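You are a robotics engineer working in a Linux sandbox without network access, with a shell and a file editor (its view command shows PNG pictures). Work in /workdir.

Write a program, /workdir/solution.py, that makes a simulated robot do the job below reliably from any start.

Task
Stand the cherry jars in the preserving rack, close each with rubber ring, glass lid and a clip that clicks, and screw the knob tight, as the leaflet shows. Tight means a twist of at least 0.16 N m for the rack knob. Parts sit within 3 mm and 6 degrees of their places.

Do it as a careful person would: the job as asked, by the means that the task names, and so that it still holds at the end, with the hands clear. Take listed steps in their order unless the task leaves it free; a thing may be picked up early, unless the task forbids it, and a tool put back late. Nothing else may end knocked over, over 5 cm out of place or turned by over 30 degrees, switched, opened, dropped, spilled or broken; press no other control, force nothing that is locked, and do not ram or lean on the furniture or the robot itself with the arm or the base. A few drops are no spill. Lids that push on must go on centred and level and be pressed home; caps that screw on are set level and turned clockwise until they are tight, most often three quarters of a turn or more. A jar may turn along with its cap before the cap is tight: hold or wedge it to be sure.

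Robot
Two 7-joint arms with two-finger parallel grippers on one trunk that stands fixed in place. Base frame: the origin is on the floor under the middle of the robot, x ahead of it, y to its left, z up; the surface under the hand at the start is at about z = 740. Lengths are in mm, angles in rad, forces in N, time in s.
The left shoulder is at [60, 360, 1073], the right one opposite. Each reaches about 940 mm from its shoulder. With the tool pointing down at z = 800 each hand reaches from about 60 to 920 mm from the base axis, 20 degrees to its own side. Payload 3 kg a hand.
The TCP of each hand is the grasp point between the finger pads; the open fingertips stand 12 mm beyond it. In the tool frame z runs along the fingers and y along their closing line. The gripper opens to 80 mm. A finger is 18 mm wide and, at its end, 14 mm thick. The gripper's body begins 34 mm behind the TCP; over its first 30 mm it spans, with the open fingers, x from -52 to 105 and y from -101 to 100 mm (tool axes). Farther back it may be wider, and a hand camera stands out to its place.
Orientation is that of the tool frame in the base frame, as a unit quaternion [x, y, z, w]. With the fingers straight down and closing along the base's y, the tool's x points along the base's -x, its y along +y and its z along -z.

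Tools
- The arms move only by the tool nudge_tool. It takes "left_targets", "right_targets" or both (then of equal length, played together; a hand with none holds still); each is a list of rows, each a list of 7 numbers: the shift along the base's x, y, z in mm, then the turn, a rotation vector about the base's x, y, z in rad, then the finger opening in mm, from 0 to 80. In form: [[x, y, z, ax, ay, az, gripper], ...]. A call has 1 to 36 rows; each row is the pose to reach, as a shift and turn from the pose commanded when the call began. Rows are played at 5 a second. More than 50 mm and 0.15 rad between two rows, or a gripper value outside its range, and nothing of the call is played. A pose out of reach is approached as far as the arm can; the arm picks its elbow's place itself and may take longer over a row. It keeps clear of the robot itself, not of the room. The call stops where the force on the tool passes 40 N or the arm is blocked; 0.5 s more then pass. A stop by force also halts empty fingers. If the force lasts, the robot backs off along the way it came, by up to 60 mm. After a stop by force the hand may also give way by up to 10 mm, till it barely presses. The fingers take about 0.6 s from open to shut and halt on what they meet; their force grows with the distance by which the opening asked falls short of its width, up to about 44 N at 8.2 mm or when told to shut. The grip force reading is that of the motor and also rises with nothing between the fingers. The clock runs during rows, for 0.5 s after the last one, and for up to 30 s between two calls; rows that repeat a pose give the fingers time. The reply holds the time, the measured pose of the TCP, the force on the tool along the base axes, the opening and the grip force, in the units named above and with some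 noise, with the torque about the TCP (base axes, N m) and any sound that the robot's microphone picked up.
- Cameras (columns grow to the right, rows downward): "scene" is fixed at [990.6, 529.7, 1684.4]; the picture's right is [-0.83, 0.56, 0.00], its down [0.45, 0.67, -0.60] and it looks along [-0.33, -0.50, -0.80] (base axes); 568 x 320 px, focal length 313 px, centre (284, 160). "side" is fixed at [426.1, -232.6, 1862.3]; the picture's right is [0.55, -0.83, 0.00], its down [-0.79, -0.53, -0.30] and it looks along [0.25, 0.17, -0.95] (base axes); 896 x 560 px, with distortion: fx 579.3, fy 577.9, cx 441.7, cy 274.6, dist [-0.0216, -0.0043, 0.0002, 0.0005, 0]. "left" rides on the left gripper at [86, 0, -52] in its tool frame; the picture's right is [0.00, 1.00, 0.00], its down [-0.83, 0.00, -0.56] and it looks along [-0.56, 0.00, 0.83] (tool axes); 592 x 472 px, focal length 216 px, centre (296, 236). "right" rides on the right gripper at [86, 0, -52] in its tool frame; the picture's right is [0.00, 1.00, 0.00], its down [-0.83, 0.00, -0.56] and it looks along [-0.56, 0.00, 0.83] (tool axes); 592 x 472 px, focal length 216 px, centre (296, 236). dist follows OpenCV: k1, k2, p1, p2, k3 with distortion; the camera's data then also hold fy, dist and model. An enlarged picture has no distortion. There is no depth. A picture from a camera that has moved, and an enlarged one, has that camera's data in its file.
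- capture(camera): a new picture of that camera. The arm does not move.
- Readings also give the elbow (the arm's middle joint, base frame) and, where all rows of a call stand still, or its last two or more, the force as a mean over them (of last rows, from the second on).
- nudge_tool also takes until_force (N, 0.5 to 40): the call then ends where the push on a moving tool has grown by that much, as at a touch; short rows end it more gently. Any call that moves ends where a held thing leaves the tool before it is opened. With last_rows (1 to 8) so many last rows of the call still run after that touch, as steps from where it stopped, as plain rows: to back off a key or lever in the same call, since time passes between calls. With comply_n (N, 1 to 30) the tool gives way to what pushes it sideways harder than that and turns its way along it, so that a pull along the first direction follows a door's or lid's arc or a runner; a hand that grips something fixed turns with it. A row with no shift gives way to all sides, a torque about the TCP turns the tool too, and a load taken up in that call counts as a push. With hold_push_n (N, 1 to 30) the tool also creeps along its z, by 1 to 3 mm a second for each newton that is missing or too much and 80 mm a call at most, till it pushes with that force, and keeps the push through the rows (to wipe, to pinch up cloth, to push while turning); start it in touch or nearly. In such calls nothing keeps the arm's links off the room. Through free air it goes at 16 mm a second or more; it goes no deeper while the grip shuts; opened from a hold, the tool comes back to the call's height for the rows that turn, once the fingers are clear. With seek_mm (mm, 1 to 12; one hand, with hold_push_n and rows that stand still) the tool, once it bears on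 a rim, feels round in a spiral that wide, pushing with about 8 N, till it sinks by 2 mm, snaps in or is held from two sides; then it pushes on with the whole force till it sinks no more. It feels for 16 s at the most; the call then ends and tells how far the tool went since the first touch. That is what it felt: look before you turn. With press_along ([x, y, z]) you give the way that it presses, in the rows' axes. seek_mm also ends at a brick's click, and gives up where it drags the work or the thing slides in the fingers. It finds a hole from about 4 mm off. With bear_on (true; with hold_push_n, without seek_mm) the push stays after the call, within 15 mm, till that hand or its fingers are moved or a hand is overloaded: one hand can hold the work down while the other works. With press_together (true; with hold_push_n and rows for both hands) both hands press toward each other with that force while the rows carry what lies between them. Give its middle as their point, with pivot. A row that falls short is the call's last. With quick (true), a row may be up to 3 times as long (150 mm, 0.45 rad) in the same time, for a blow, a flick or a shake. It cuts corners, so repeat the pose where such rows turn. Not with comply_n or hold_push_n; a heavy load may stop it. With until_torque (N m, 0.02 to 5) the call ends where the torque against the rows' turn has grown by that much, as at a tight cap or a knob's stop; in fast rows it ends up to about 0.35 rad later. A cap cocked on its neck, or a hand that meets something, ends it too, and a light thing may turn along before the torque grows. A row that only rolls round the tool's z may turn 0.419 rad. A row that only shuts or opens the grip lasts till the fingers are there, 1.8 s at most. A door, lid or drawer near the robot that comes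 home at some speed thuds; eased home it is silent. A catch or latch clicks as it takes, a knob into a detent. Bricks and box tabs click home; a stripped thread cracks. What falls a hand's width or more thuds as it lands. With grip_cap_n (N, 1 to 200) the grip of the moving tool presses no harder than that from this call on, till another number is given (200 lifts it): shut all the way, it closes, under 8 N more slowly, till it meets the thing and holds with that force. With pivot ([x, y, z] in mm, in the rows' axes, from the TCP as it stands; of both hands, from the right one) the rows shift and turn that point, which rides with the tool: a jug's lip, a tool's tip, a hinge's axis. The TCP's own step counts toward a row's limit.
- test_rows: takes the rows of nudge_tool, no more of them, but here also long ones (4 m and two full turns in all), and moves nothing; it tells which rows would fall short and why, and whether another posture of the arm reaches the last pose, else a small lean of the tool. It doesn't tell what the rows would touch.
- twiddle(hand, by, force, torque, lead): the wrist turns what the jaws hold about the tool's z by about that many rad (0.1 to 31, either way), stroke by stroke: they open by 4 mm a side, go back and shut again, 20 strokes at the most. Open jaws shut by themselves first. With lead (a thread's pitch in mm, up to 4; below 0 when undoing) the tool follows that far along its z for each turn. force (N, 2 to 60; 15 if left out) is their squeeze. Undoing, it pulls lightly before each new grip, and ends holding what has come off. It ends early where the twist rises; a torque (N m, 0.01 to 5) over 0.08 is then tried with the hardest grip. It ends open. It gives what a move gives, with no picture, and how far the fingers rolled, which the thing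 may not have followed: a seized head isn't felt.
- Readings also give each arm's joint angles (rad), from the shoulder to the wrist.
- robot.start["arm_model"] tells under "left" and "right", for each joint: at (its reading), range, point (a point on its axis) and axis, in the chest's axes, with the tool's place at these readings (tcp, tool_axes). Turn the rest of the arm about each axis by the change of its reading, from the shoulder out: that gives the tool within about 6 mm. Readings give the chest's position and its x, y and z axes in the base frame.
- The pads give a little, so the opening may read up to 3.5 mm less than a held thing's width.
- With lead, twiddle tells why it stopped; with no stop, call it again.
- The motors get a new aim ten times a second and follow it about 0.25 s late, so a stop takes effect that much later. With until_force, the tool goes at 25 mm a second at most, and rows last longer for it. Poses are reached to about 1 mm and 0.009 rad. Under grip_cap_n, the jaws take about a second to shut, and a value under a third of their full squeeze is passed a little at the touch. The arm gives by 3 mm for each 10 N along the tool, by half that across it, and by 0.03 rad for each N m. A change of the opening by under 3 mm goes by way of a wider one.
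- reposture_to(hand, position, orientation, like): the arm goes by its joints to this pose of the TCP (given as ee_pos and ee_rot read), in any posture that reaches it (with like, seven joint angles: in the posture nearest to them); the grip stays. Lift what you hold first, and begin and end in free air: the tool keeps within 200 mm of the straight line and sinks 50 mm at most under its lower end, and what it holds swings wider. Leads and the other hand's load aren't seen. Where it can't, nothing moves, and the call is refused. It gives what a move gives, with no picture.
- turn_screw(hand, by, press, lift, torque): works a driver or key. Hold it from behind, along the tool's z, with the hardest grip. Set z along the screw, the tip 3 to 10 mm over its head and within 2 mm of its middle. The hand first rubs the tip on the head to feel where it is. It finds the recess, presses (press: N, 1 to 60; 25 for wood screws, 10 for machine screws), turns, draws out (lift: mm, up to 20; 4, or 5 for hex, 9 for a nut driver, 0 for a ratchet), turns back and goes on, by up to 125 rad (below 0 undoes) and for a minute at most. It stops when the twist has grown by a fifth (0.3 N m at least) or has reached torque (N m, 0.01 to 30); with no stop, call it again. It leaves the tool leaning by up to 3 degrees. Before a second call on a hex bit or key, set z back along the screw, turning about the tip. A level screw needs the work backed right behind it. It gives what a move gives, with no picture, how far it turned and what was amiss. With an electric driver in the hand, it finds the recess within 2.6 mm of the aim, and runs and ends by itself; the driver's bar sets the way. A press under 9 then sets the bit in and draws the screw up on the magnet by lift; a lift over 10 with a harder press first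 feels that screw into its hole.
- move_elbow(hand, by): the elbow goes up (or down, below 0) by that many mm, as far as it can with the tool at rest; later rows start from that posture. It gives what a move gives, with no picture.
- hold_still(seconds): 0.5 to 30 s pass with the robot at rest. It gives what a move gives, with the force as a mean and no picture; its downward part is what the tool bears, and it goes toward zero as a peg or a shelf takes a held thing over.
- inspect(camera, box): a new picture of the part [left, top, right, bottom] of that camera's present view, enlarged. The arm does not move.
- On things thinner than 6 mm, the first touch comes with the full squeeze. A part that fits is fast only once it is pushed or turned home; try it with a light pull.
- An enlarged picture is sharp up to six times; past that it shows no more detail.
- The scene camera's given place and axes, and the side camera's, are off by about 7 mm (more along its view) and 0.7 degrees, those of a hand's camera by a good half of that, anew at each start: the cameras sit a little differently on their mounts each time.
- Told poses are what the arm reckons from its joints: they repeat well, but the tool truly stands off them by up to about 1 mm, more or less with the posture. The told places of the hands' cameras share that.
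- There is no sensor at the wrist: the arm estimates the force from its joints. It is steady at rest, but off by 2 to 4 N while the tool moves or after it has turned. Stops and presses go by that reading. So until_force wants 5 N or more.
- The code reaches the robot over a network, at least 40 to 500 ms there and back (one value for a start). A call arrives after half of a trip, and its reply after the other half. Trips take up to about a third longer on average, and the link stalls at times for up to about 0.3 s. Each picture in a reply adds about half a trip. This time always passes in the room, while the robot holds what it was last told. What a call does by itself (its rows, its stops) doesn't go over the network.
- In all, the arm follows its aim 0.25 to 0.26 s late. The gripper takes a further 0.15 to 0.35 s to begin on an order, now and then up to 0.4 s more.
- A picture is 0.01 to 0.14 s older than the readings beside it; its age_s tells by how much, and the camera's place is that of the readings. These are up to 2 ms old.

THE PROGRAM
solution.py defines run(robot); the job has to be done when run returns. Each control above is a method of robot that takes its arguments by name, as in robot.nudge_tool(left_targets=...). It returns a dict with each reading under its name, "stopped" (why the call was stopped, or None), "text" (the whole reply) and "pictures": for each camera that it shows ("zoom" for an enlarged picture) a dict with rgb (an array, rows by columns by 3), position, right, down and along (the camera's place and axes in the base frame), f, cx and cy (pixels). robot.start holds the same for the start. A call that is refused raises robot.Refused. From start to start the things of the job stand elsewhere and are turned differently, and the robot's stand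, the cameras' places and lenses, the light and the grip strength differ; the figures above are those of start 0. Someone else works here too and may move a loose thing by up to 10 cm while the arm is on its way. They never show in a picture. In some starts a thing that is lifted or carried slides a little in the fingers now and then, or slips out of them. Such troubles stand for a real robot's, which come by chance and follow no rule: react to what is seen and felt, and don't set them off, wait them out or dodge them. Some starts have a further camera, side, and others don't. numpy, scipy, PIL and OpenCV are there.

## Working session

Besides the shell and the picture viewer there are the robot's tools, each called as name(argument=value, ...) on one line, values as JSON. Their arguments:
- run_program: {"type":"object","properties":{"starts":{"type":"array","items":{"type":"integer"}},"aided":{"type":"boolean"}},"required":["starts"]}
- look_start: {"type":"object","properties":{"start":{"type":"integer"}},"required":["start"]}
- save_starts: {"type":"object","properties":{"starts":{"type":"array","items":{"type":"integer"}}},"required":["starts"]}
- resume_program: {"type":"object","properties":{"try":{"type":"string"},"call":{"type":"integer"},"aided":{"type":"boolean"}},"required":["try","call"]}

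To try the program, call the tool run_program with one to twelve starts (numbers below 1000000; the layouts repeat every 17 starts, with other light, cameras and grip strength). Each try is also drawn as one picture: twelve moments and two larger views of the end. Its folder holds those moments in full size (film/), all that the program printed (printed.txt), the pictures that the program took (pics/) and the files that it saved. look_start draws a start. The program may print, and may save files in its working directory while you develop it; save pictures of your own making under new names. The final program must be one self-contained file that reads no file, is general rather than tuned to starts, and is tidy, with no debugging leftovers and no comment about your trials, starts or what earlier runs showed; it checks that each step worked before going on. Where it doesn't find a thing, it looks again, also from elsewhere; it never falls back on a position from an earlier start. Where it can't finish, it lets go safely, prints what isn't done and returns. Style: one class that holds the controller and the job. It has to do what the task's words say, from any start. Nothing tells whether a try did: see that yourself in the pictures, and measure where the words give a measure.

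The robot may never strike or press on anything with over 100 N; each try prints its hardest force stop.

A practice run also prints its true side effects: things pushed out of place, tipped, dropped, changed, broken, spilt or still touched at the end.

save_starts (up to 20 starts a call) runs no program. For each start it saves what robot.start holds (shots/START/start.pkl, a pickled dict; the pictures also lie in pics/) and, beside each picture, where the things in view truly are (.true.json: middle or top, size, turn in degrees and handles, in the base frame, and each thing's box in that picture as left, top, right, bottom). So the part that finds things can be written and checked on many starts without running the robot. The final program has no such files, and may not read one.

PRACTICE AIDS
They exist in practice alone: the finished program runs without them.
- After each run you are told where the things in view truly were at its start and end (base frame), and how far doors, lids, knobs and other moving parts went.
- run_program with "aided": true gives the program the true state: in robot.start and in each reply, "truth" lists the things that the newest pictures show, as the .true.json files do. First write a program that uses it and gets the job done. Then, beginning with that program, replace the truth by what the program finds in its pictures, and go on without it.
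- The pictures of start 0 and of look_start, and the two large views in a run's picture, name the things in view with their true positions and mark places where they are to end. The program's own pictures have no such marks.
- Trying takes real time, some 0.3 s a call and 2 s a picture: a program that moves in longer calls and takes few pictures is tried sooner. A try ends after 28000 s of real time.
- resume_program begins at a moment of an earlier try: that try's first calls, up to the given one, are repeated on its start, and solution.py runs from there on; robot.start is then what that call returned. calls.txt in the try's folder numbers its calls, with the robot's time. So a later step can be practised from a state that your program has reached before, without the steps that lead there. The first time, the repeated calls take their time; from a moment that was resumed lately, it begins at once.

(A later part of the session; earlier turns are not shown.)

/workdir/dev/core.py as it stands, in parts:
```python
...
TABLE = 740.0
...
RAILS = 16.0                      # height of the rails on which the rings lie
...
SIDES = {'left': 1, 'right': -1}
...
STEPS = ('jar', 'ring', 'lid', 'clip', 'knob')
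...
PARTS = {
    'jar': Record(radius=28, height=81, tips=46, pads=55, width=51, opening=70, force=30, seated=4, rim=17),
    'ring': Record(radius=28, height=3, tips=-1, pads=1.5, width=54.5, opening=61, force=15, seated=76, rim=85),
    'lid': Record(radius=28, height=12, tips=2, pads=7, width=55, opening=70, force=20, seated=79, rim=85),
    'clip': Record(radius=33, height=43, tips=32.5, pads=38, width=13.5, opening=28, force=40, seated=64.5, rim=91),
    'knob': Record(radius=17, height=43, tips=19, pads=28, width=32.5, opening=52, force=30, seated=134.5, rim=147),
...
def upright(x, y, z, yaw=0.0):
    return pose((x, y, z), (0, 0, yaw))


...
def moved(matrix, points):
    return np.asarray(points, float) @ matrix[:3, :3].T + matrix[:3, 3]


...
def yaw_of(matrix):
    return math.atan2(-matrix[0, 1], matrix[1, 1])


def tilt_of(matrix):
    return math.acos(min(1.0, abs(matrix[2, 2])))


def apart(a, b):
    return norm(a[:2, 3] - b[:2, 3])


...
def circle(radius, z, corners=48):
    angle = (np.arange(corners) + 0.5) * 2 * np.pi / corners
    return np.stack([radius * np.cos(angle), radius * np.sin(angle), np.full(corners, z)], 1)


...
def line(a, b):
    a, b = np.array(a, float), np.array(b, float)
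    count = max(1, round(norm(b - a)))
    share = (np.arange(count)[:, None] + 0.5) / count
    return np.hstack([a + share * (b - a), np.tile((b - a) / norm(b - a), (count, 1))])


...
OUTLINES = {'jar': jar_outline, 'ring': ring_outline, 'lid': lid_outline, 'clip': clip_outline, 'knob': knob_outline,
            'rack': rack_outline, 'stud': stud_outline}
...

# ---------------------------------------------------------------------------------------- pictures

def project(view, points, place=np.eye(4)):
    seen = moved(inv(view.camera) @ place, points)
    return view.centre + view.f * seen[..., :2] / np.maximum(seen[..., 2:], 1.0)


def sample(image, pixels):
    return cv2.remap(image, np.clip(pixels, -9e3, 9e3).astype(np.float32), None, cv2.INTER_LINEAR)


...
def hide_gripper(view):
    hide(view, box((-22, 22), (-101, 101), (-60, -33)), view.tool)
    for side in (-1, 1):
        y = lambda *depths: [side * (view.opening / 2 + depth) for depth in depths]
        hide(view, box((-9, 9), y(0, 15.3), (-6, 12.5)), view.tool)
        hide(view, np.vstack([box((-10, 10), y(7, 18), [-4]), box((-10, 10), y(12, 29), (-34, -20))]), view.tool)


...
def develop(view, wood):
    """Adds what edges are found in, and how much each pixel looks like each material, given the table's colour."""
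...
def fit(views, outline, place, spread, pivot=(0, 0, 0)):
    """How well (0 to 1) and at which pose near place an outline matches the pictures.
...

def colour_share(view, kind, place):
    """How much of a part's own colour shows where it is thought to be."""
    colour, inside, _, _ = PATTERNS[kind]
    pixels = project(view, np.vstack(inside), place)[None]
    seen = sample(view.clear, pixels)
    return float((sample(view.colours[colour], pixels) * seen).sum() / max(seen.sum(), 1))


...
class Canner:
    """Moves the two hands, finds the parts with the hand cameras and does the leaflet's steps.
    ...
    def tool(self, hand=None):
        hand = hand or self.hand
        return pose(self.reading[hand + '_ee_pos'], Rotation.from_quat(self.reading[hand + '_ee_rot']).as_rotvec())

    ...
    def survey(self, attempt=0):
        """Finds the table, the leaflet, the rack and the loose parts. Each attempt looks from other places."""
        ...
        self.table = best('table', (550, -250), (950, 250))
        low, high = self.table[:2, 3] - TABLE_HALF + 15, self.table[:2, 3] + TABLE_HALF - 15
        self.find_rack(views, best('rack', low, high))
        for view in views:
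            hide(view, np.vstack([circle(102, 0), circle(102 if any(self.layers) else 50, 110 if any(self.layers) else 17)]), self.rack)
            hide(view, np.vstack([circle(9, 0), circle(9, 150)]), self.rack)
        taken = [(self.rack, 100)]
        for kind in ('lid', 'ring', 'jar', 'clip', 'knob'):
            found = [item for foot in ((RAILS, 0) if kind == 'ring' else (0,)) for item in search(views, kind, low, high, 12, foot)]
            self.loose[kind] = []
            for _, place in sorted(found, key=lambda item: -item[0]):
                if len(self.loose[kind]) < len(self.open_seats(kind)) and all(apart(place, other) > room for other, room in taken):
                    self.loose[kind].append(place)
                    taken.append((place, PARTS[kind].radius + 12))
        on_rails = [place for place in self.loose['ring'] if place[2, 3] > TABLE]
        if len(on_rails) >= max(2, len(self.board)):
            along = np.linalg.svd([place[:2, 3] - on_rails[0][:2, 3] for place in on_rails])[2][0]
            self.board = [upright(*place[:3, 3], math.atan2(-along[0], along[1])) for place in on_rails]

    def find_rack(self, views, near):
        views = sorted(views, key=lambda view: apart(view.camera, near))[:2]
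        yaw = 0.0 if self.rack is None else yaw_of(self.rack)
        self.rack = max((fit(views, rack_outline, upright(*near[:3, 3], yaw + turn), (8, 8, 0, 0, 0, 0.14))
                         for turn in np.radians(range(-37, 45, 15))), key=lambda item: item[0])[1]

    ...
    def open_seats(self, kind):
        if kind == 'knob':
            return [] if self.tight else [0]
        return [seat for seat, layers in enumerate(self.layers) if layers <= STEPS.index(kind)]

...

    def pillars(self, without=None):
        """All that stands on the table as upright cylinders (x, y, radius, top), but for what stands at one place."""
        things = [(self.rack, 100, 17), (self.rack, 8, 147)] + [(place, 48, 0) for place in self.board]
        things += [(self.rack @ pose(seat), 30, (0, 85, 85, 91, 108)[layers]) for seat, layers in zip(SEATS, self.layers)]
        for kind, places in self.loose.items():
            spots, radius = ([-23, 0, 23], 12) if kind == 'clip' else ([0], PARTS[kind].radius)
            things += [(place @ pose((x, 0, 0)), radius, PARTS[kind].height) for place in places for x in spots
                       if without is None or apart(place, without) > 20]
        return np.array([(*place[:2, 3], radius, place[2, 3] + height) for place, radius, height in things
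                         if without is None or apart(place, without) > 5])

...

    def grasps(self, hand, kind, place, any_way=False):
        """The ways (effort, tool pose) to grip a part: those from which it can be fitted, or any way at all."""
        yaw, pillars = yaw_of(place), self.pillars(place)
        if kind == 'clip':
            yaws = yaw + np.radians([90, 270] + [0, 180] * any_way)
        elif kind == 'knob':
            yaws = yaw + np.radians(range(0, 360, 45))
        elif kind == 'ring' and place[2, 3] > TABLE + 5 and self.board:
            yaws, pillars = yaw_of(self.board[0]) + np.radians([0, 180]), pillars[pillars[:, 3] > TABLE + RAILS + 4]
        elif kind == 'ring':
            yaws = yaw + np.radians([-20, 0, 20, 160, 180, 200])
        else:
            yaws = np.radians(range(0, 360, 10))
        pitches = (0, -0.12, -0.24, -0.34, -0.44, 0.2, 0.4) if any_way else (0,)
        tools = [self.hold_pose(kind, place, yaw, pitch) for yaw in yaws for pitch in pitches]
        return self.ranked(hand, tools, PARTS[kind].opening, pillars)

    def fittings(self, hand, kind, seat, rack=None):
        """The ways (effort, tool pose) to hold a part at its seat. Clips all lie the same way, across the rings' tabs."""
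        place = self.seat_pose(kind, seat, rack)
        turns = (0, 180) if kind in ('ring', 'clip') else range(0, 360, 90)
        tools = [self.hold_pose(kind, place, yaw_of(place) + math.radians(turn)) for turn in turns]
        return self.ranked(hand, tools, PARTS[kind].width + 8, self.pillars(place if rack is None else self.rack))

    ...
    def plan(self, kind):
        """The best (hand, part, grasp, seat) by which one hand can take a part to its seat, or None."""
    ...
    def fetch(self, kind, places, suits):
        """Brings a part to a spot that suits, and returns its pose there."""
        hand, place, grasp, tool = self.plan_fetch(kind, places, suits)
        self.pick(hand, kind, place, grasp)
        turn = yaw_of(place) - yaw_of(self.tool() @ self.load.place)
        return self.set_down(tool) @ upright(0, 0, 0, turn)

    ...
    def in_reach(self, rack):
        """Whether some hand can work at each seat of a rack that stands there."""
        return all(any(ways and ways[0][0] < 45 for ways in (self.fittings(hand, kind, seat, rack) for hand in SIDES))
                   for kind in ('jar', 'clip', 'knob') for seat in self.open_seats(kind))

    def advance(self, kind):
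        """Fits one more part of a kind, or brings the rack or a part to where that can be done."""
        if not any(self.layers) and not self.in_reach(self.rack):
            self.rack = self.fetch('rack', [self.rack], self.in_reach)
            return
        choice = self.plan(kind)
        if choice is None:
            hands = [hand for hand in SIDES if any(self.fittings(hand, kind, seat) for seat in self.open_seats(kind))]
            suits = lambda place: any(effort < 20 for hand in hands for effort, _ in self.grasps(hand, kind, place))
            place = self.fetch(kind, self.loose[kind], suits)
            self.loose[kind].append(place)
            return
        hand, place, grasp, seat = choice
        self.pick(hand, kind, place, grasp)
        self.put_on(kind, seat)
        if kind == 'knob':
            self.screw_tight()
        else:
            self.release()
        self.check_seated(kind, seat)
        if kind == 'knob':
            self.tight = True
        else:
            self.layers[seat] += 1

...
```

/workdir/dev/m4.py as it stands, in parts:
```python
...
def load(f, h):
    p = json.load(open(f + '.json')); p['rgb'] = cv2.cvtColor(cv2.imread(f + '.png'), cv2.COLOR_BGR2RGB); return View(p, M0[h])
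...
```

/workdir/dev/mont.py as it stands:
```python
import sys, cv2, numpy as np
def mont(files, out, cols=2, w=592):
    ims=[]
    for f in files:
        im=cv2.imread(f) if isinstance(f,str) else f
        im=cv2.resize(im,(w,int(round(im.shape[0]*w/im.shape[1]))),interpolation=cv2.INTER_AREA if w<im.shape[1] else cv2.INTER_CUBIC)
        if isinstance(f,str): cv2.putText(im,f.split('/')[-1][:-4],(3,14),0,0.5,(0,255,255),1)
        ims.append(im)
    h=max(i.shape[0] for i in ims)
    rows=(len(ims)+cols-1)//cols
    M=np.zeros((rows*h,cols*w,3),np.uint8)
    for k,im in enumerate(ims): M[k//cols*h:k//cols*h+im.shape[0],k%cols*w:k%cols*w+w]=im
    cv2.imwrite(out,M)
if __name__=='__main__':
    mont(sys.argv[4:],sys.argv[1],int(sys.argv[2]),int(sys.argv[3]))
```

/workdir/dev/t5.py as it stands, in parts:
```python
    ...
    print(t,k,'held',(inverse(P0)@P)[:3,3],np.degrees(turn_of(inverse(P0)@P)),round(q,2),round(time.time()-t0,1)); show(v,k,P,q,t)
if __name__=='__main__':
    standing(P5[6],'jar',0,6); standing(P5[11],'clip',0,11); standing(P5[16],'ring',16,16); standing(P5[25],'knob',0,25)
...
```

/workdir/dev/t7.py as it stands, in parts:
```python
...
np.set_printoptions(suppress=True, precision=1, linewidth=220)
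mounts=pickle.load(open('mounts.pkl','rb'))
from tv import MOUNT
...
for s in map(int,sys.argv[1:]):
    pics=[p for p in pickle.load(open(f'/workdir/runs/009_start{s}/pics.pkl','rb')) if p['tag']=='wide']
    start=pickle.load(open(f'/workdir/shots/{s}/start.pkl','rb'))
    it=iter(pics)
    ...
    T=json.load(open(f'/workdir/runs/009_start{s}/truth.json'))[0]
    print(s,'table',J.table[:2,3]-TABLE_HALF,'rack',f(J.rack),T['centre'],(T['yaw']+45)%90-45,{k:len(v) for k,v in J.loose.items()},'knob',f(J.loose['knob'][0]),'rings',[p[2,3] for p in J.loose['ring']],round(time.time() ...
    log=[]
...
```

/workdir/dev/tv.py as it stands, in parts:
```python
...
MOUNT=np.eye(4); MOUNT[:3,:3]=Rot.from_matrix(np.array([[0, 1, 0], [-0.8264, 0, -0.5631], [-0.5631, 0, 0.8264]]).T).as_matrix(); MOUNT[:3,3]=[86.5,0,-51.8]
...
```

View /workdir/dev/m.png

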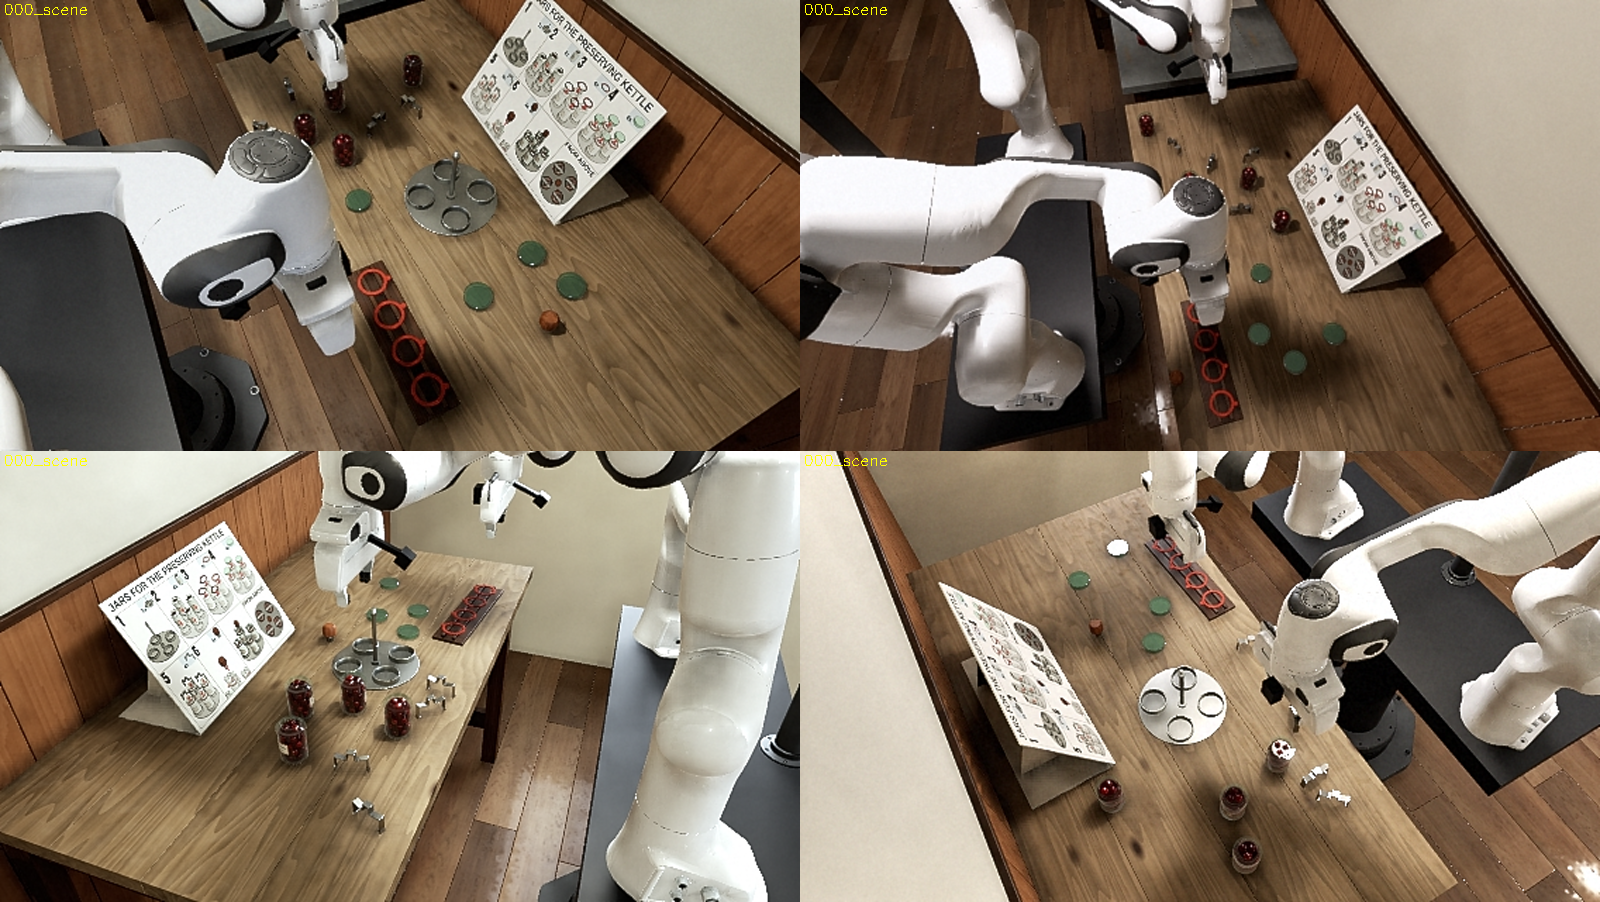

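```bash
cd /workdir/dev; cat > t8.py <<'E'
# candidate scores: pattern x edge fit on wide pictures
import pickle, json, sys, time, numpy as np
from core import *
import core
np.set_printoptions(suppress=True, precision=1, linewidth=220)
mounts=pickle.load(open('mounts.pkl','rb'))
from tv import MOUNT
S0=core.search
for s in map(int,sys.argv[1:]):
    pics=[p for p in pickle.load(open(f'/workdir/runs/009_start{s}/pics.pkl','rb')) if p['tag']=='wide']
    start=pickle.load(open(f'/workdir/shots/{s}/start.pkl','rb'))
    it=iter(pics)
    R=Record(start=start,capture=lambda camera: {'pictures':{camera:next(it)}})
    J=Canner(R); J.told_mount={h:MOUNT for h in SIDES}; J.mount={h:mounts[s,h] for h in SIDES}; J.hand='left'
    J.travel=lambda t: None
    got={}
    def search(views,kind,*a):
        r=S0(views,kind,*a); got.setdefault(kind,[]).extend(r); got['views']=views; return r
    core.search=search
    J.survey()
    print('start',s)
    for kind in ('knob','jar','clip'):
        out=[]
        others=[p for k,l in J.loose.items() if k!=kind and (STEPS.index(k)!=4) for p in l]
        for sc,p in [c for c in got[kind] if all(apart(c[1],o)>35 for o in others)][:{'knob':3}.get(kind,6)]:
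            vs=sorted(got['views'],key=lambda v:apart(v.camera,p))[:3]
            q,P=fit(vs,OUTLINES[kind],p,(8,8,0,0,0,0.2*(kind=='clip')))
            out.append(f'({p[0,3]:.0f},{p[1,3]:.0f}) {sc:.2f}/{q:.2f}')
        print('  ',kind,' '.join(out))
E
(python3 t8.py 1 2 3 5 6 8 > o1.txt &  python3 t8.py 9 10 13 14 15 16 > o2.txt; wait); cat o1.txt o2.txt
```

```text
start 1
   knob (806,-404) 0.87/0.67 (1136,193) 0.45/0.27 (1088,193) 0.40/0.40
   jar (590,226) 0.64/0.43 (695,307) 0.62/0.44 (644,127) 0.60/0.47 (902,298) 0.48/0.50
   clip (512,286) 0.79/0.63 (752,190) 0.74/0.61 (611,394) 0.73/0.63 (851,199) 0.57/0.65 (716,-107) 0.57/0.16 (755,-134) 0.57/0.17
start 2
   knob (977,-341) 0.45/0.32 (1019,115) 0.40/0.34 (359,-449) 0.38/0.67
   jar (386,385) 0.68/0.44 (674,85) 0.64/0.49 (488,106) 0.63/0.41 (722,-89) 0.51/0.47 (437,-485) 0.19/0.34 (1025,-329) 0.17/0.36
   clip (575,187) 0.85/0.71 (473,289) 0.83/0.57 (623,-11) 0.81/0.69 (713,193) 0.78/0.62 (506,-137) 0.43/0.31 (404,-17) 0.34/0.28
start 3
   knob (518,-146) 0.59/0.68 (974,-311) 0.36/0.39 (1025,151) 0.35/0.32
   jar (680,220) 0.66/0.53 (407,502) 0.65/0.51 (527,184) 0.60/0.52 (740,28) 0.58/0.52 (440,634) 0.15/0.30
   clip (548,286) 0.82/0.65 (446,184) 0.77/0.68 (701,382) 0.73/0.67 (386,19) 0.60/0.41 (641,-29) 0.42/0.40 (641,34) 0.38/0.00
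start 5
   knob (416,-506) 0.81/0.69 (977,220) 0.47/0.36 (926,-239) 0.34/0.31
   jar (590,283) 0.65/0.47 (488,418) 0.63/0.46 (425,232) 0.59/0.43 (335,313) 0.32/0.47
   clip (629,388) 0.84/0.57 (611,190) 0.82/0.62 (455,325) 0.82/0.61 (392,409) 0.81/0.59 (479,-59) 0.49/0.00 (476,61) 0.48/0.00
start 6
   knob (659,-296) 0.84/0.63 (1025,-392) 0.58/0.33 (1037,58) 0.53/0.40
   jar (467,-98) 0.67/0.46 (566,157) 0.63/0.48 (620,67) 0.60/0.47 (728,157) 0.50/0.52 (1037,-386) 0.26/0.30 (1079,31) 0.25/0.26
   clip (554,238) 0.80/0.62 (629,256) 0.77/0.59 (455,25) 0.74/0.63 (443,109) 0.70/0.72 (752,-149) 0.54/0.34 (746,-41) 0.49/0.38
start 8
   knob (545,-560) 0.66/0.64 (992,145) 0.51/0.36 (1025,-317) 0.41/0.32
   jar (629,13) 0.55/0.45 (737,76) 0.51/0.47 (749,-23) 0.51/0.44 (719,-119) 0.49/0.48
   clip (389,229) 0.79/0.58 (542,37) 0.77/0.55 (455,124) 0.74/0.58 (575,208) 0.71/0.54 (626,-203) 0.56/0.24 (497,-227) 0.53/0.20
start 9
   knob (848,-254) 0.84/0.64 (1073,-404) 0.53/0.26 (1127,-401) 0.35/0.27
   jar (614,271) 0.65/0.49 (518,-152) 0.57/0.50 (698,142) 0.55/0.52 (872,136) 0.37/0.58
   clip (680,67) 0.81/0.68 (485,400) 0.79/0.66 (515,136) 0.78/0.70 (518,301) 0.72/0.59 (734,-56) 0.49/0.62 (734,-143) 0.47/0.27
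start 10
   knob (605,-398) 0.88/0.67 (1079,-479) 0.46/0.34 (935,-473) 0.37/0.26
   jar (524,235) 0.67/0.48 (650,91) 0.60/0.50 (737,19) 0.52/0.56 (785,-104) 0.47/0.53
   clip (473,358) 0.83/0.61 (605,13) 0.74/0.67 (452,10) 0.69/0.71 (524,-14) 0.67/0.68 (677,-107) 0.42/0.49 (677,-194) 0.42/0.27
start 13
   knob (812,-77) 0.84/0.65 (1127,-95) 0.43/0.43 (1118,349) 0.42/0.28
   jar (701,319) 0.61/0.49 (542,190) 0.55/0.49 (653,148) 0.55/0.50 (752,199) 0.50/0.53
   clip (506,421) 0.84/0.63 (584,316) 0.82/0.61 (500,115) 0.78/0.70 (500,37) 0.73/0.69 (725,-71) 0.53/0.25 (725,43) 0.45/0.49
start 14
   knob (488,-260) 0.63/0.67 (947,-236) 0.42/0.32 (977,199) 0.35/0.38
   jar (650,205) 0.55/0.47 (470,337) 0.53/0.47 (350,172) 0.50/0.45 (335,82) 0.43/0.46
   clip (473,250) 0.92/0.55 (341,472) 0.91/0.52 (449,502) 0.89/0.60 (449,181) 0.84/0.59 (497,-44) 0.59/0.00 (608,-8) 0.49/0.14
start 15
   knob (662,-350) 0.82/0.62 (935,-230) 0.55/0.32 (968,211) 0.38/0.33
   jar (611,340) 0.60/0.49 (668,178) 0.55/0.52 (440,256) 0.54/0.45 (716,292) 0.50/0.49 (389,682) 0.28/0.34
   clip (443,454) 0.81/0.59 (377,451) 0.72/0.54 (422,349) 0.72/0.44 (338,250) 0.67/0.49 (572,37) 0.63/0.23 (518,136) 0.41/0.00
start 16
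   knob (776,-440) 0.87/0.68 (362,-473) 0.26/0.31 (275,-479) 0.24/0.27
   jar (656,352) 0.57/0.48 (698,157) 0.55/0.50 (515,52) 0.54/0.45 (833,31) 0.32/0.49
   clip (566,205) 0.70/0.72 (542,325) 0.67/0.69 (791,151) 0.61/0.62 (584,-86) 0.54/0.31 (725,7) 0.50/0.34 (875,172) 0.45/0.60
```

```bash
cd /workdir/dev; cat > rec.py <<'E'
# loads a run's record
import pickle, numpy as np, cv2
import core
from core import *
np.set_printoptions(suppress=True, precision=2, linewidth=220)
def load(run):
    R=pickle.load(open(f'/workdir/runs/{run}/rec.pkl','rb'))
    return {r['n']:r for r in R if r['what']=='look'},[r for r in R if r['what']=='fit']
def view(r,gripper=True):
    rgb=cv2.imdecode(np.frombuffer(r['png'],np.uint8),1)
    v=Record(rgb=rgb,f=r['f'],centre=r['centre'],tool=r['tool'],camera=r['camera'],opening=r['opening'],clear=np.zeros(rgb.shape[:2],np.float32),n=r['n'])
    v.clear[4:-4,4:-4]=1; develop(v,r['wood'])
    if gripper: hide_gripper(v)
    return v
def draw(v,outline,P,im=None,col=(0,255,0),scale=1):
    if im is None:
        im=cv2.resize(v.rgb[...,::-1].copy(),None,fx=scale,fy=scale,interpolation=cv2.INTER_CUBIC)
        cv2.putText(im,str(v.n),(3,16),0,0.6,(0,255,255),2)
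    e=outline(moved(inv(P),v.camera[:3,3]),v); px=project(v,e[:,:3],P)
    ok=sample(v.clear,px[None])[0]>0.99
    for p in px[ok]: cv2.circle(im,tuple(int(x) for x in np.round((p+0.5)*scale-0.5)),1,col,-1)
    return im
fm=lambda m: f"{m[:3, 3].round(1)} y{np.degrees(yaw_of(m)):.1f} t{np.degrees(tilt_of(m)):.1f}"
E
cat > s1.py <<'E'
from rec import *; from mont import mont; import sys
L,F=load(sys.argv[1]); ims=[]
for n in map(int,sys.argv[3:]):
    v=view(L[n]); f=[f for f in F if f['n']==[n]]
    ims.append(draw(v,getattr(core,f[0]['outline']),f[0]['found']) if f else draw(v,lambda e,v:np.zeros((1,6)),np.eye(4)))
mont(ims,'m.png',int(sys.argv[2]),min(592,1600//int(sys.argv[2])))
E
python3 s1.py 010_start3 3 211 220 221 227 302 301 372 381 382
```

```text
(no output)
```

View /workdir/dev/m.png

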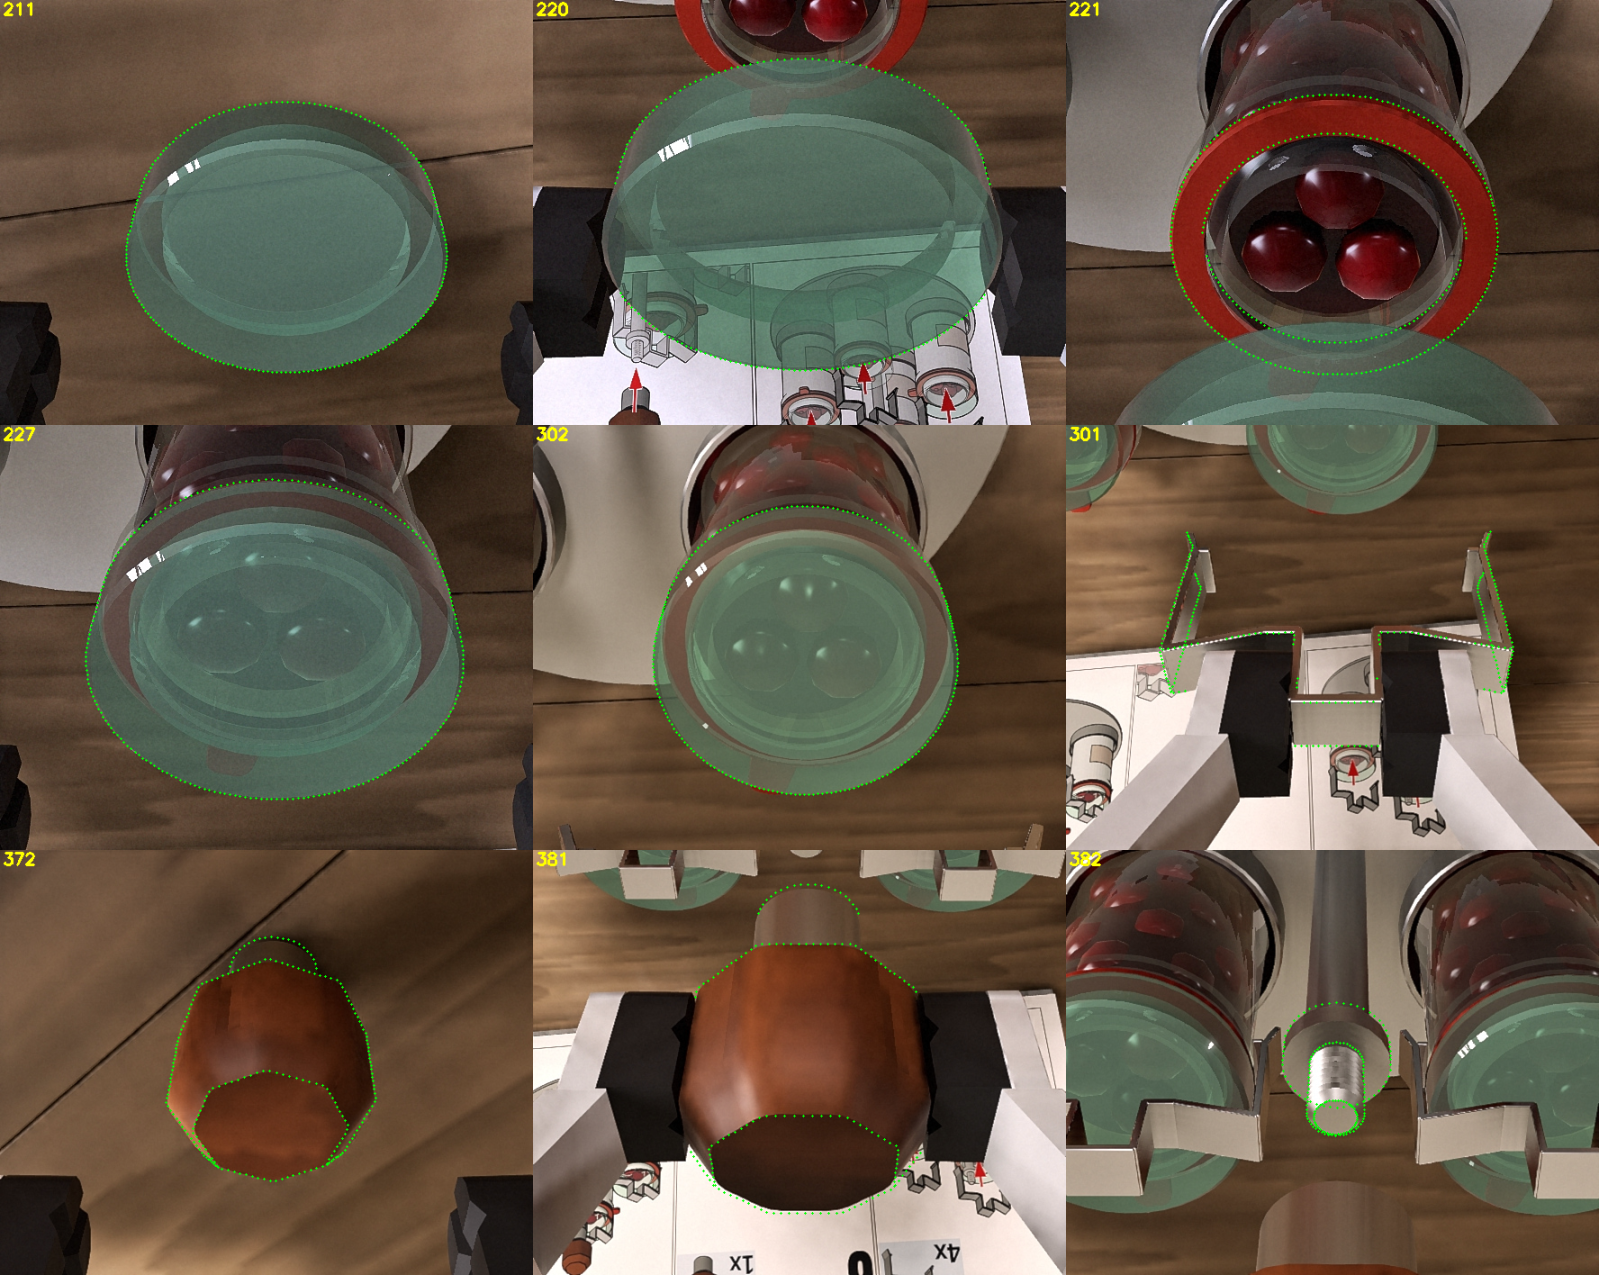

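```bash
cd /workdir/dev; python3 - <<'E'
s=open('core.py').read()
def rep(a,b,n=1):
    global s
    assert s.count(a)==n,(s.count(a),a)
    s=s.replace(a,b)
rep("""            found = [item for foot in ((RAILS, 0) if kind == 'ring' else (0,)) for item in search(views, kind, low, high, 12, foot)]
            self.loose[kind] = []
            for _, place in sorted(found, key=lambda item: -item[0]):
                if len(self.loose[kind]) < len(self.open_seats(kind)) and all(apart(place, other) > room for other, room in taken):
                    self.loose[kind].append(place)
                    taken.append((place, PARTS[kind].radius + 12))
""","""            wanted, found, self.loose[kind] = len(self.open_seats(kind)), [], []
            free = lambda place: all(apart(place, other) > room for other, room in taken)
            for foot in (RAILS, 0) if kind == 'ring' else (0,):
                for score, place in [item for item in search(views, kind, low, high, 20, foot) if free(item[1])][:wanted + 4]:
                    match, place = fit(nearest(views, place, 3), OUTLINES[kind], place, (8, 8, 0, 0, 0, 0.2 * (kind == 'clip')))
                    found.append((match + 0.35 * score, place))
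            for score, place in sorted(found, key=lambda item: -item[0]):
                if len(self.loose[kind]) < wanted and free(place):
                    self.loose[kind].append(place)
                    taken.append((place, PARTS[kind].radius + 12))
""")
rep("""        views = sorted(views, key=lambda view: apart(view.camera, near))[:2]
        yaw = 0.0 if""","""        views = nearest(views, near, 2)
        yaw = 0.0 if""")
rep("""def colour_share(""","""def nearest(views, place, count):
    return sorted(views, key=lambda view: apart(view.camera, place))[:count]


def colour_share(""")
rep("""    def pillars(self, without=None):""","""    def pillars(self, without=None, full=False):""")
rep("""(0, 85, 85, 91, 108)[layers])""","""(0, 85, 85, 91, 108)[4 if full else layers])""")
rep("""    def grasps(self, hand, kind, place, any_way=False):""","""    def grasps(self, hand, kind, place, any_way=False, full=False):""")
rep("""yaw, pillars = yaw_of(place), self.pillars(place)""","""yaw, pillars = yaw_of(place), self.pillars(place, full)""")
rep("""            self.rack = self.fetch('rack', [self.rack], self.in_reach)
            return
        choice = self.plan(kind)
        if choice is None:
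            hands = [hand for hand in SIDES if any(self.fittings(hand, kind, seat) for seat in self.open_seats(kind))]
            suits = lambda place: any(effort < 20 for hand in hands for effort, _ in self.grasps(hand, kind, place))
            place = self.fetch(kind, self.loose[kind], suits)
            self.loose[kind].append(place)
            return
""","""            suits = lambda rack: all(apart(rack, place) > 205 for place in self.board) and self.in_reach(rack)
            self.rack = self.fetch('rack', [self.rack], suits)
            return
        for later in STEPS[STEPS.index(kind) + 2:]:
            for place in self.loose[later]:
                now, then = (any(self.grasps(hand, later, place, True, full) for hand in SIDES) for full in (False, True))
                if now and not then:
                    return self.bring_near(later, [place])
        choice = self.plan(kind)
        if choice is None:
            return self.bring_near(kind, self.loose[kind])
""")
rep("""    def advance(self, kind):""","""    def bring_near(self, kind, places):
        \"\"\"Moves one of these parts to where a hand that reaches its seat can take it, even beside a full rack.\"\"\"
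        hands = [hand for hand in SIDES if any(self.fittings(hand, kind, seat) for seat in self.open_seats(kind))]
        suits = lambda place: any(effort < 20 for hand in hands for effort, _ in self.grasps(hand, kind, place, full=True))
        place = self.fetch(kind, places, suits)
        self.loose[kind].append(place)

    def advance(self, kind):""")
open('core.py','w').write(s)
s=open('t7.py').read()
s=s.replace("[p[2,3] for p in J.loose['ring']]","[int(p[2,3]) for p in J.loose['ring']]")
open('t7.py','w').write(s)
E
(python3 t7.py 1 2 3 5 6 8 > o1.txt &  python3 t7.py 9 10 13 14 15 16 > o2.txt; wait); cat o1.txt o2.txt | sed 's/ [lr]:[a-z]* [0-3]//g' | cut -c1-700
```

```text
1 table [ 473. -695.] rack (806,-68,740 y23 t0) [804.0, -71.0, 813.0] 23.0 {'jar': 4, 'ring': 4, 'lid': 4, 'clip': 4, 'knob': 1} knob (808,-404,740 y-0 t0) rings [755, 755, 756, 756] 23.3
    r:rack[(805,-68,865 y20 t7)->(778,-435,865 y20 t7)] r:lid[(898,-361,756 y-10 t19)->(790,-226,756 y10 t19)] l:jar[(591,227,798 y-10 t0)->(598,210,798 y-10 t0)] l:jar[(694,304,798 y-10 t0)->(598,210,798 y-10 t0)] l:jar[(906,294,800 y-0 t19)->(656,151,800 y-20 t19)] r:lid[(874,-269,755 y20 t14)->(806,-269,755 y-40 t14)] l:clip[(612,393,784 y-7 t0)->(583,225,784 y10 t0)] l:clip[(751,187,784 y28 t0)->(673,135,784 y-20 t0)] l:clip[(850,198,785 y15 t7)->(717,75,785 y-10 t7)] FAIL no knob is where a hand can take it 9.0
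2 table [ 323. -749.] rack (449,-79,740 y-13 t0) [449.0, -79.0, 813.0] -13.0 {'jar': 4, 'ring': 4, 'lid': 4, 'clip': 4, 'knob': 1} knob (344,-449,740 y0 t0) rings [756, 756, 756, 756] 22.0
    l:clip[(625,-12,786 y-4 t23)->(631,-10,786 y-20 t23)] 2.1
3 table [ 323. -647.] rack (579,2,740 y-4 t0) [581.0, 3.0, 813.0] -3.0 {'jar': 4, 'ring': 4, 'lid': 4, 'clip': 4, 'knob': 1} knob (517,-147,740 y-0 t0) rings [756, 756, 756, 756] 22.0
    2.1
5 table [ 275. -647.] rack (521,3,740 y8 t0) [523.0, 4.0, 813.0] 7.0 {'jar': 4, 'ring': 4, 'lid': 4, 'clip': 4, 'knob': 1} knob (412,-507,740 y-0 t0) rings [756, 756, 755, 756] 21.8
    2.1
6 table [ 377. -743.] rack (694,-104,740 y-0 t0) [695.0, -104.0, 813.0] 0.0 {'jar': 4, 'ring': 4, 'lid': 4, 'clip': 4, 'knob': 1} knob (660,-297,740 y-0 t0) rings [756, 756, 756, 756] 24.4
    2.5
8 table [ 323. -791.] rack (553,-171,740 y1 t0) [554.0, -172.0, 813.0] 2.0 {'jar': 4, 'ring': 4, 'lid': 4, 'clip': 4, 'knob': 1} knob (544,-565,740 y0 t0) rings [756, 756, 756, 755] 20.2
    2.2
9 table [ 425. -743.] rack (681,-89,740 y-1 t0) [681.0, -92.0, 813.0] -1.0 {'jar': 4, 'ring': 4, 'lid': 4, 'clip': 4, 'knob': 1} knob (849,-255,740 y-0 t0) rings [755, 755, 755, 755] 22.8
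    l:jar[(866,135,800 y-20 t19)->(803,148,800 y-20 t19)] r:lid[(833,-174,756 y-60 t19)->(758,-246,756 y60 t19)] r:knob[(849,-255,772 y-0 t7)->(820,-258,772 y0 t7)] 3.0
10 table [ 377. -791.] rack (619,-149,740 y-0 t0) [618.0, -150.0, 813.0] 0.0 {'jar': 4, 'ring': 4, 'lid': 4, 'clip': 4, 'knob': 1} knob (607,-399,740 y-0 t0) rings [755, 755, 755, 755] 22.0
    l:clip[(605,13,784 y-83 t0)->(592,24,784 y-60 t0)] 2.3
13 table [ 425. -647.] rack (672,-15,740 y-2 t0) [673.0, -14.0, 813.0] -2.0 {'jar': 4, 'ring': 4, 'lid': 4, 'clip': 4, 'knob': 1} knob (813,-76,740 y0 t0) rings [756, 756, 756, 756] 22.7
    l:clip[(499,38,784 y-10 t0)->(535,108,784 y-0 t0)] r:knob[(813,-76,772 y45 t7)->(790,-147,772 y85 t7)] 2.3
14 table [ 275. -653.] rack (535,21,740 y14 t0) [534.0, 23.0, 813.0] 15.0 {'jar': 4, 'ring': 4, 'lid': 4, 'clip': 4, 'knob': 1} knob (487,-261,740 y0 t0) rings [755, 755, 755, 755] 21.5
    r:clip[(449,181,786 y20 t11)->(386,-62,786 y60 t11)] 2.7
15 table [ 275. -599.] rack (493,68,740 y8 t0) [495.0, 69.0, 813.0] 8.0 {'jar': 4, 'ring': 4, 'lid': 4, 'clip': 4, 'knob': 1} knob (660,-351,740 y-0 t0) rings [756, 756, 756, 756] 23.3
    2.3
16 table [ 251. -701.] rack (671,-52,740 y-0 t0) [668.0, -50.0, 813.0] 0.0 {'jar': 4, 'ring': 4, 'lid': 4, 'clip': 4, 'knob': 1} knob (777,-444,740 y-0 t0) rings [756, 756, 756, 756] 22.4
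    l:jar[(826,36,799 y-20 t14)->(690,115,799 y-60 t14)] r:lid[(825,-156,755 y10 t7)->(810,-156,755 y10 t7)] l:clip[(870,179,786 y-31 t19)->(808,175,786 y-10 t19)] 2.8
```

```bash
cd /workdir/dev; cat > t9.py <<'E'
# stores surveyed states for the planner tests
import pickle, json, sys, time, numpy as np
from core import *
mounts=pickle.load(open('mounts.pkl','rb'))
from tv import MOUNT
for s in map(int,sys.argv[1:]):
    pics=[p for p in pickle.load(open(f'/workdir/runs/009_start{s}/pics.pkl','rb')) if p['tag']=='wide']
    start=pickle.load(open(f'/workdir/shots/{s}/start.pkl','rb'))
    it=iter(pics)
    R=Record(start=start,capture=lambda camera: {'pictures':{camera:next(it)}})
    J=Canner(R); J.told_mount={h:MOUNT for h in SIDES}; J.mount={h:mounts[s,h] for h in SIDES}; J.hand='left'
    J.travel=lambda t: None
    J.survey()
    pickle.dump({k:getattr(J,k) for k in ('table','leaflet','rack','board','loose')},open(f'state/{s}.pkl','wb'))
E
mkdir -p state; (python3 t9.py 1 2 3 5 6 8 &  python3 t9.py 9 10 13 14 15 16; wait)
cat > plan.py <<'E'
# planner on stored states, with a map
import pickle, sys, time, os, numpy as np
from core import *
f=lambda m: f"({m[0,3]:.0f},{m[1,3]:.0f} y{np.degrees(yaw_of(m)):.0f} t{np.degrees(tilt_of(m)):.0f})"
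def job(s):
    J=Canner(Record(start=pickle.load(open('/workdir/shots/0/start.pkl','rb')))); J.hand='left'
    J.__dict__.update(pickle.load(open(f'state/{s}.pkl','rb'))); return J
def chart(J):
    im=np.full((560,900,3),255,np.uint8); P=lambda p:(int((750-p[1])*0.6),int((1130-p[0])*0.6))
    cv2.polylines(im,[np.array([P(p) for p in moved(J.table,[(-359,-649,0),(359,-649,0),(359,649,0),(-359,649,0)])])],True,(0,0,0))
    cv2.line(im,*[P(p) for p in moved(J.leaflet,[(0,-216,0),(0,216,0)])],(0,0,0),3)
    for x,y,r,z in J.pillars(): cv2.circle(im,P((x,y)),int(r*.6),(0,0,int(min(255,(z-740)*3))),1)
    for k,l in J.loose.items():
        for p in l: cv2.putText(im,k,P(p[:2,3]),0,0.4,(255,0,0))
    return im
if __name__=='__main__':
  for s in sys.argv[1:]:
    J=job(s); log=[]
    def pick(hand,kind,place,grasp):
        J.hand=hand; J.tool=lambda h=None: grasp
        J.load=Record(kind=kind,place=inv(grasp)@upright(*place[:3,3],yaw_of(grasp)+np.pi/2))
        if kind!='rack': J.loose[kind]=[o for o in J.loose[kind] if o is not place]
        log.append(f'{hand[0]}{kind[0]}'); J.g=grasp
    def set_down(tool):
        P=tool@J.load.place; log[-1]+=f'[{J.load.kind} {f(J.g)}->{f(tool)}]'; J.load=None; return upright(*P[:2,3],TABLE,yaw_of(P))
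    def put_on(k,seat): log[-1]+=str(seat)
    J.pick=pick; J.set_down=set_down; J.put_on=put_on; J.release=J.screw_tight=lambda: setattr(J,'load',None); J.check_seated=lambda k,s: None
    t=time.time()
    try:
        for _ in range(40):
            if J.tight: break
            J.advance(STEPS[min(J.layers)])
    except RuntimeError as e: log.append('FAIL '+str(e))
    print(s,' '.join(log),round(time.time()-t,1))
E
python3 - <<'E'
from plan import *
J=job(1); im=chart(J)
for x in range(580,820,15):
    for y in range(-200,200,15):
        r=upright(x,y,TABLE,yaw_of(J.rack))
        if J.in_reach(r): cv2.circle(im,(int((750-y)*.6),int((1130-x)*.6)),2,(0,160,0),-1)
cv2.imwrite('m.png',im)
E
```

```text
(no output)
```

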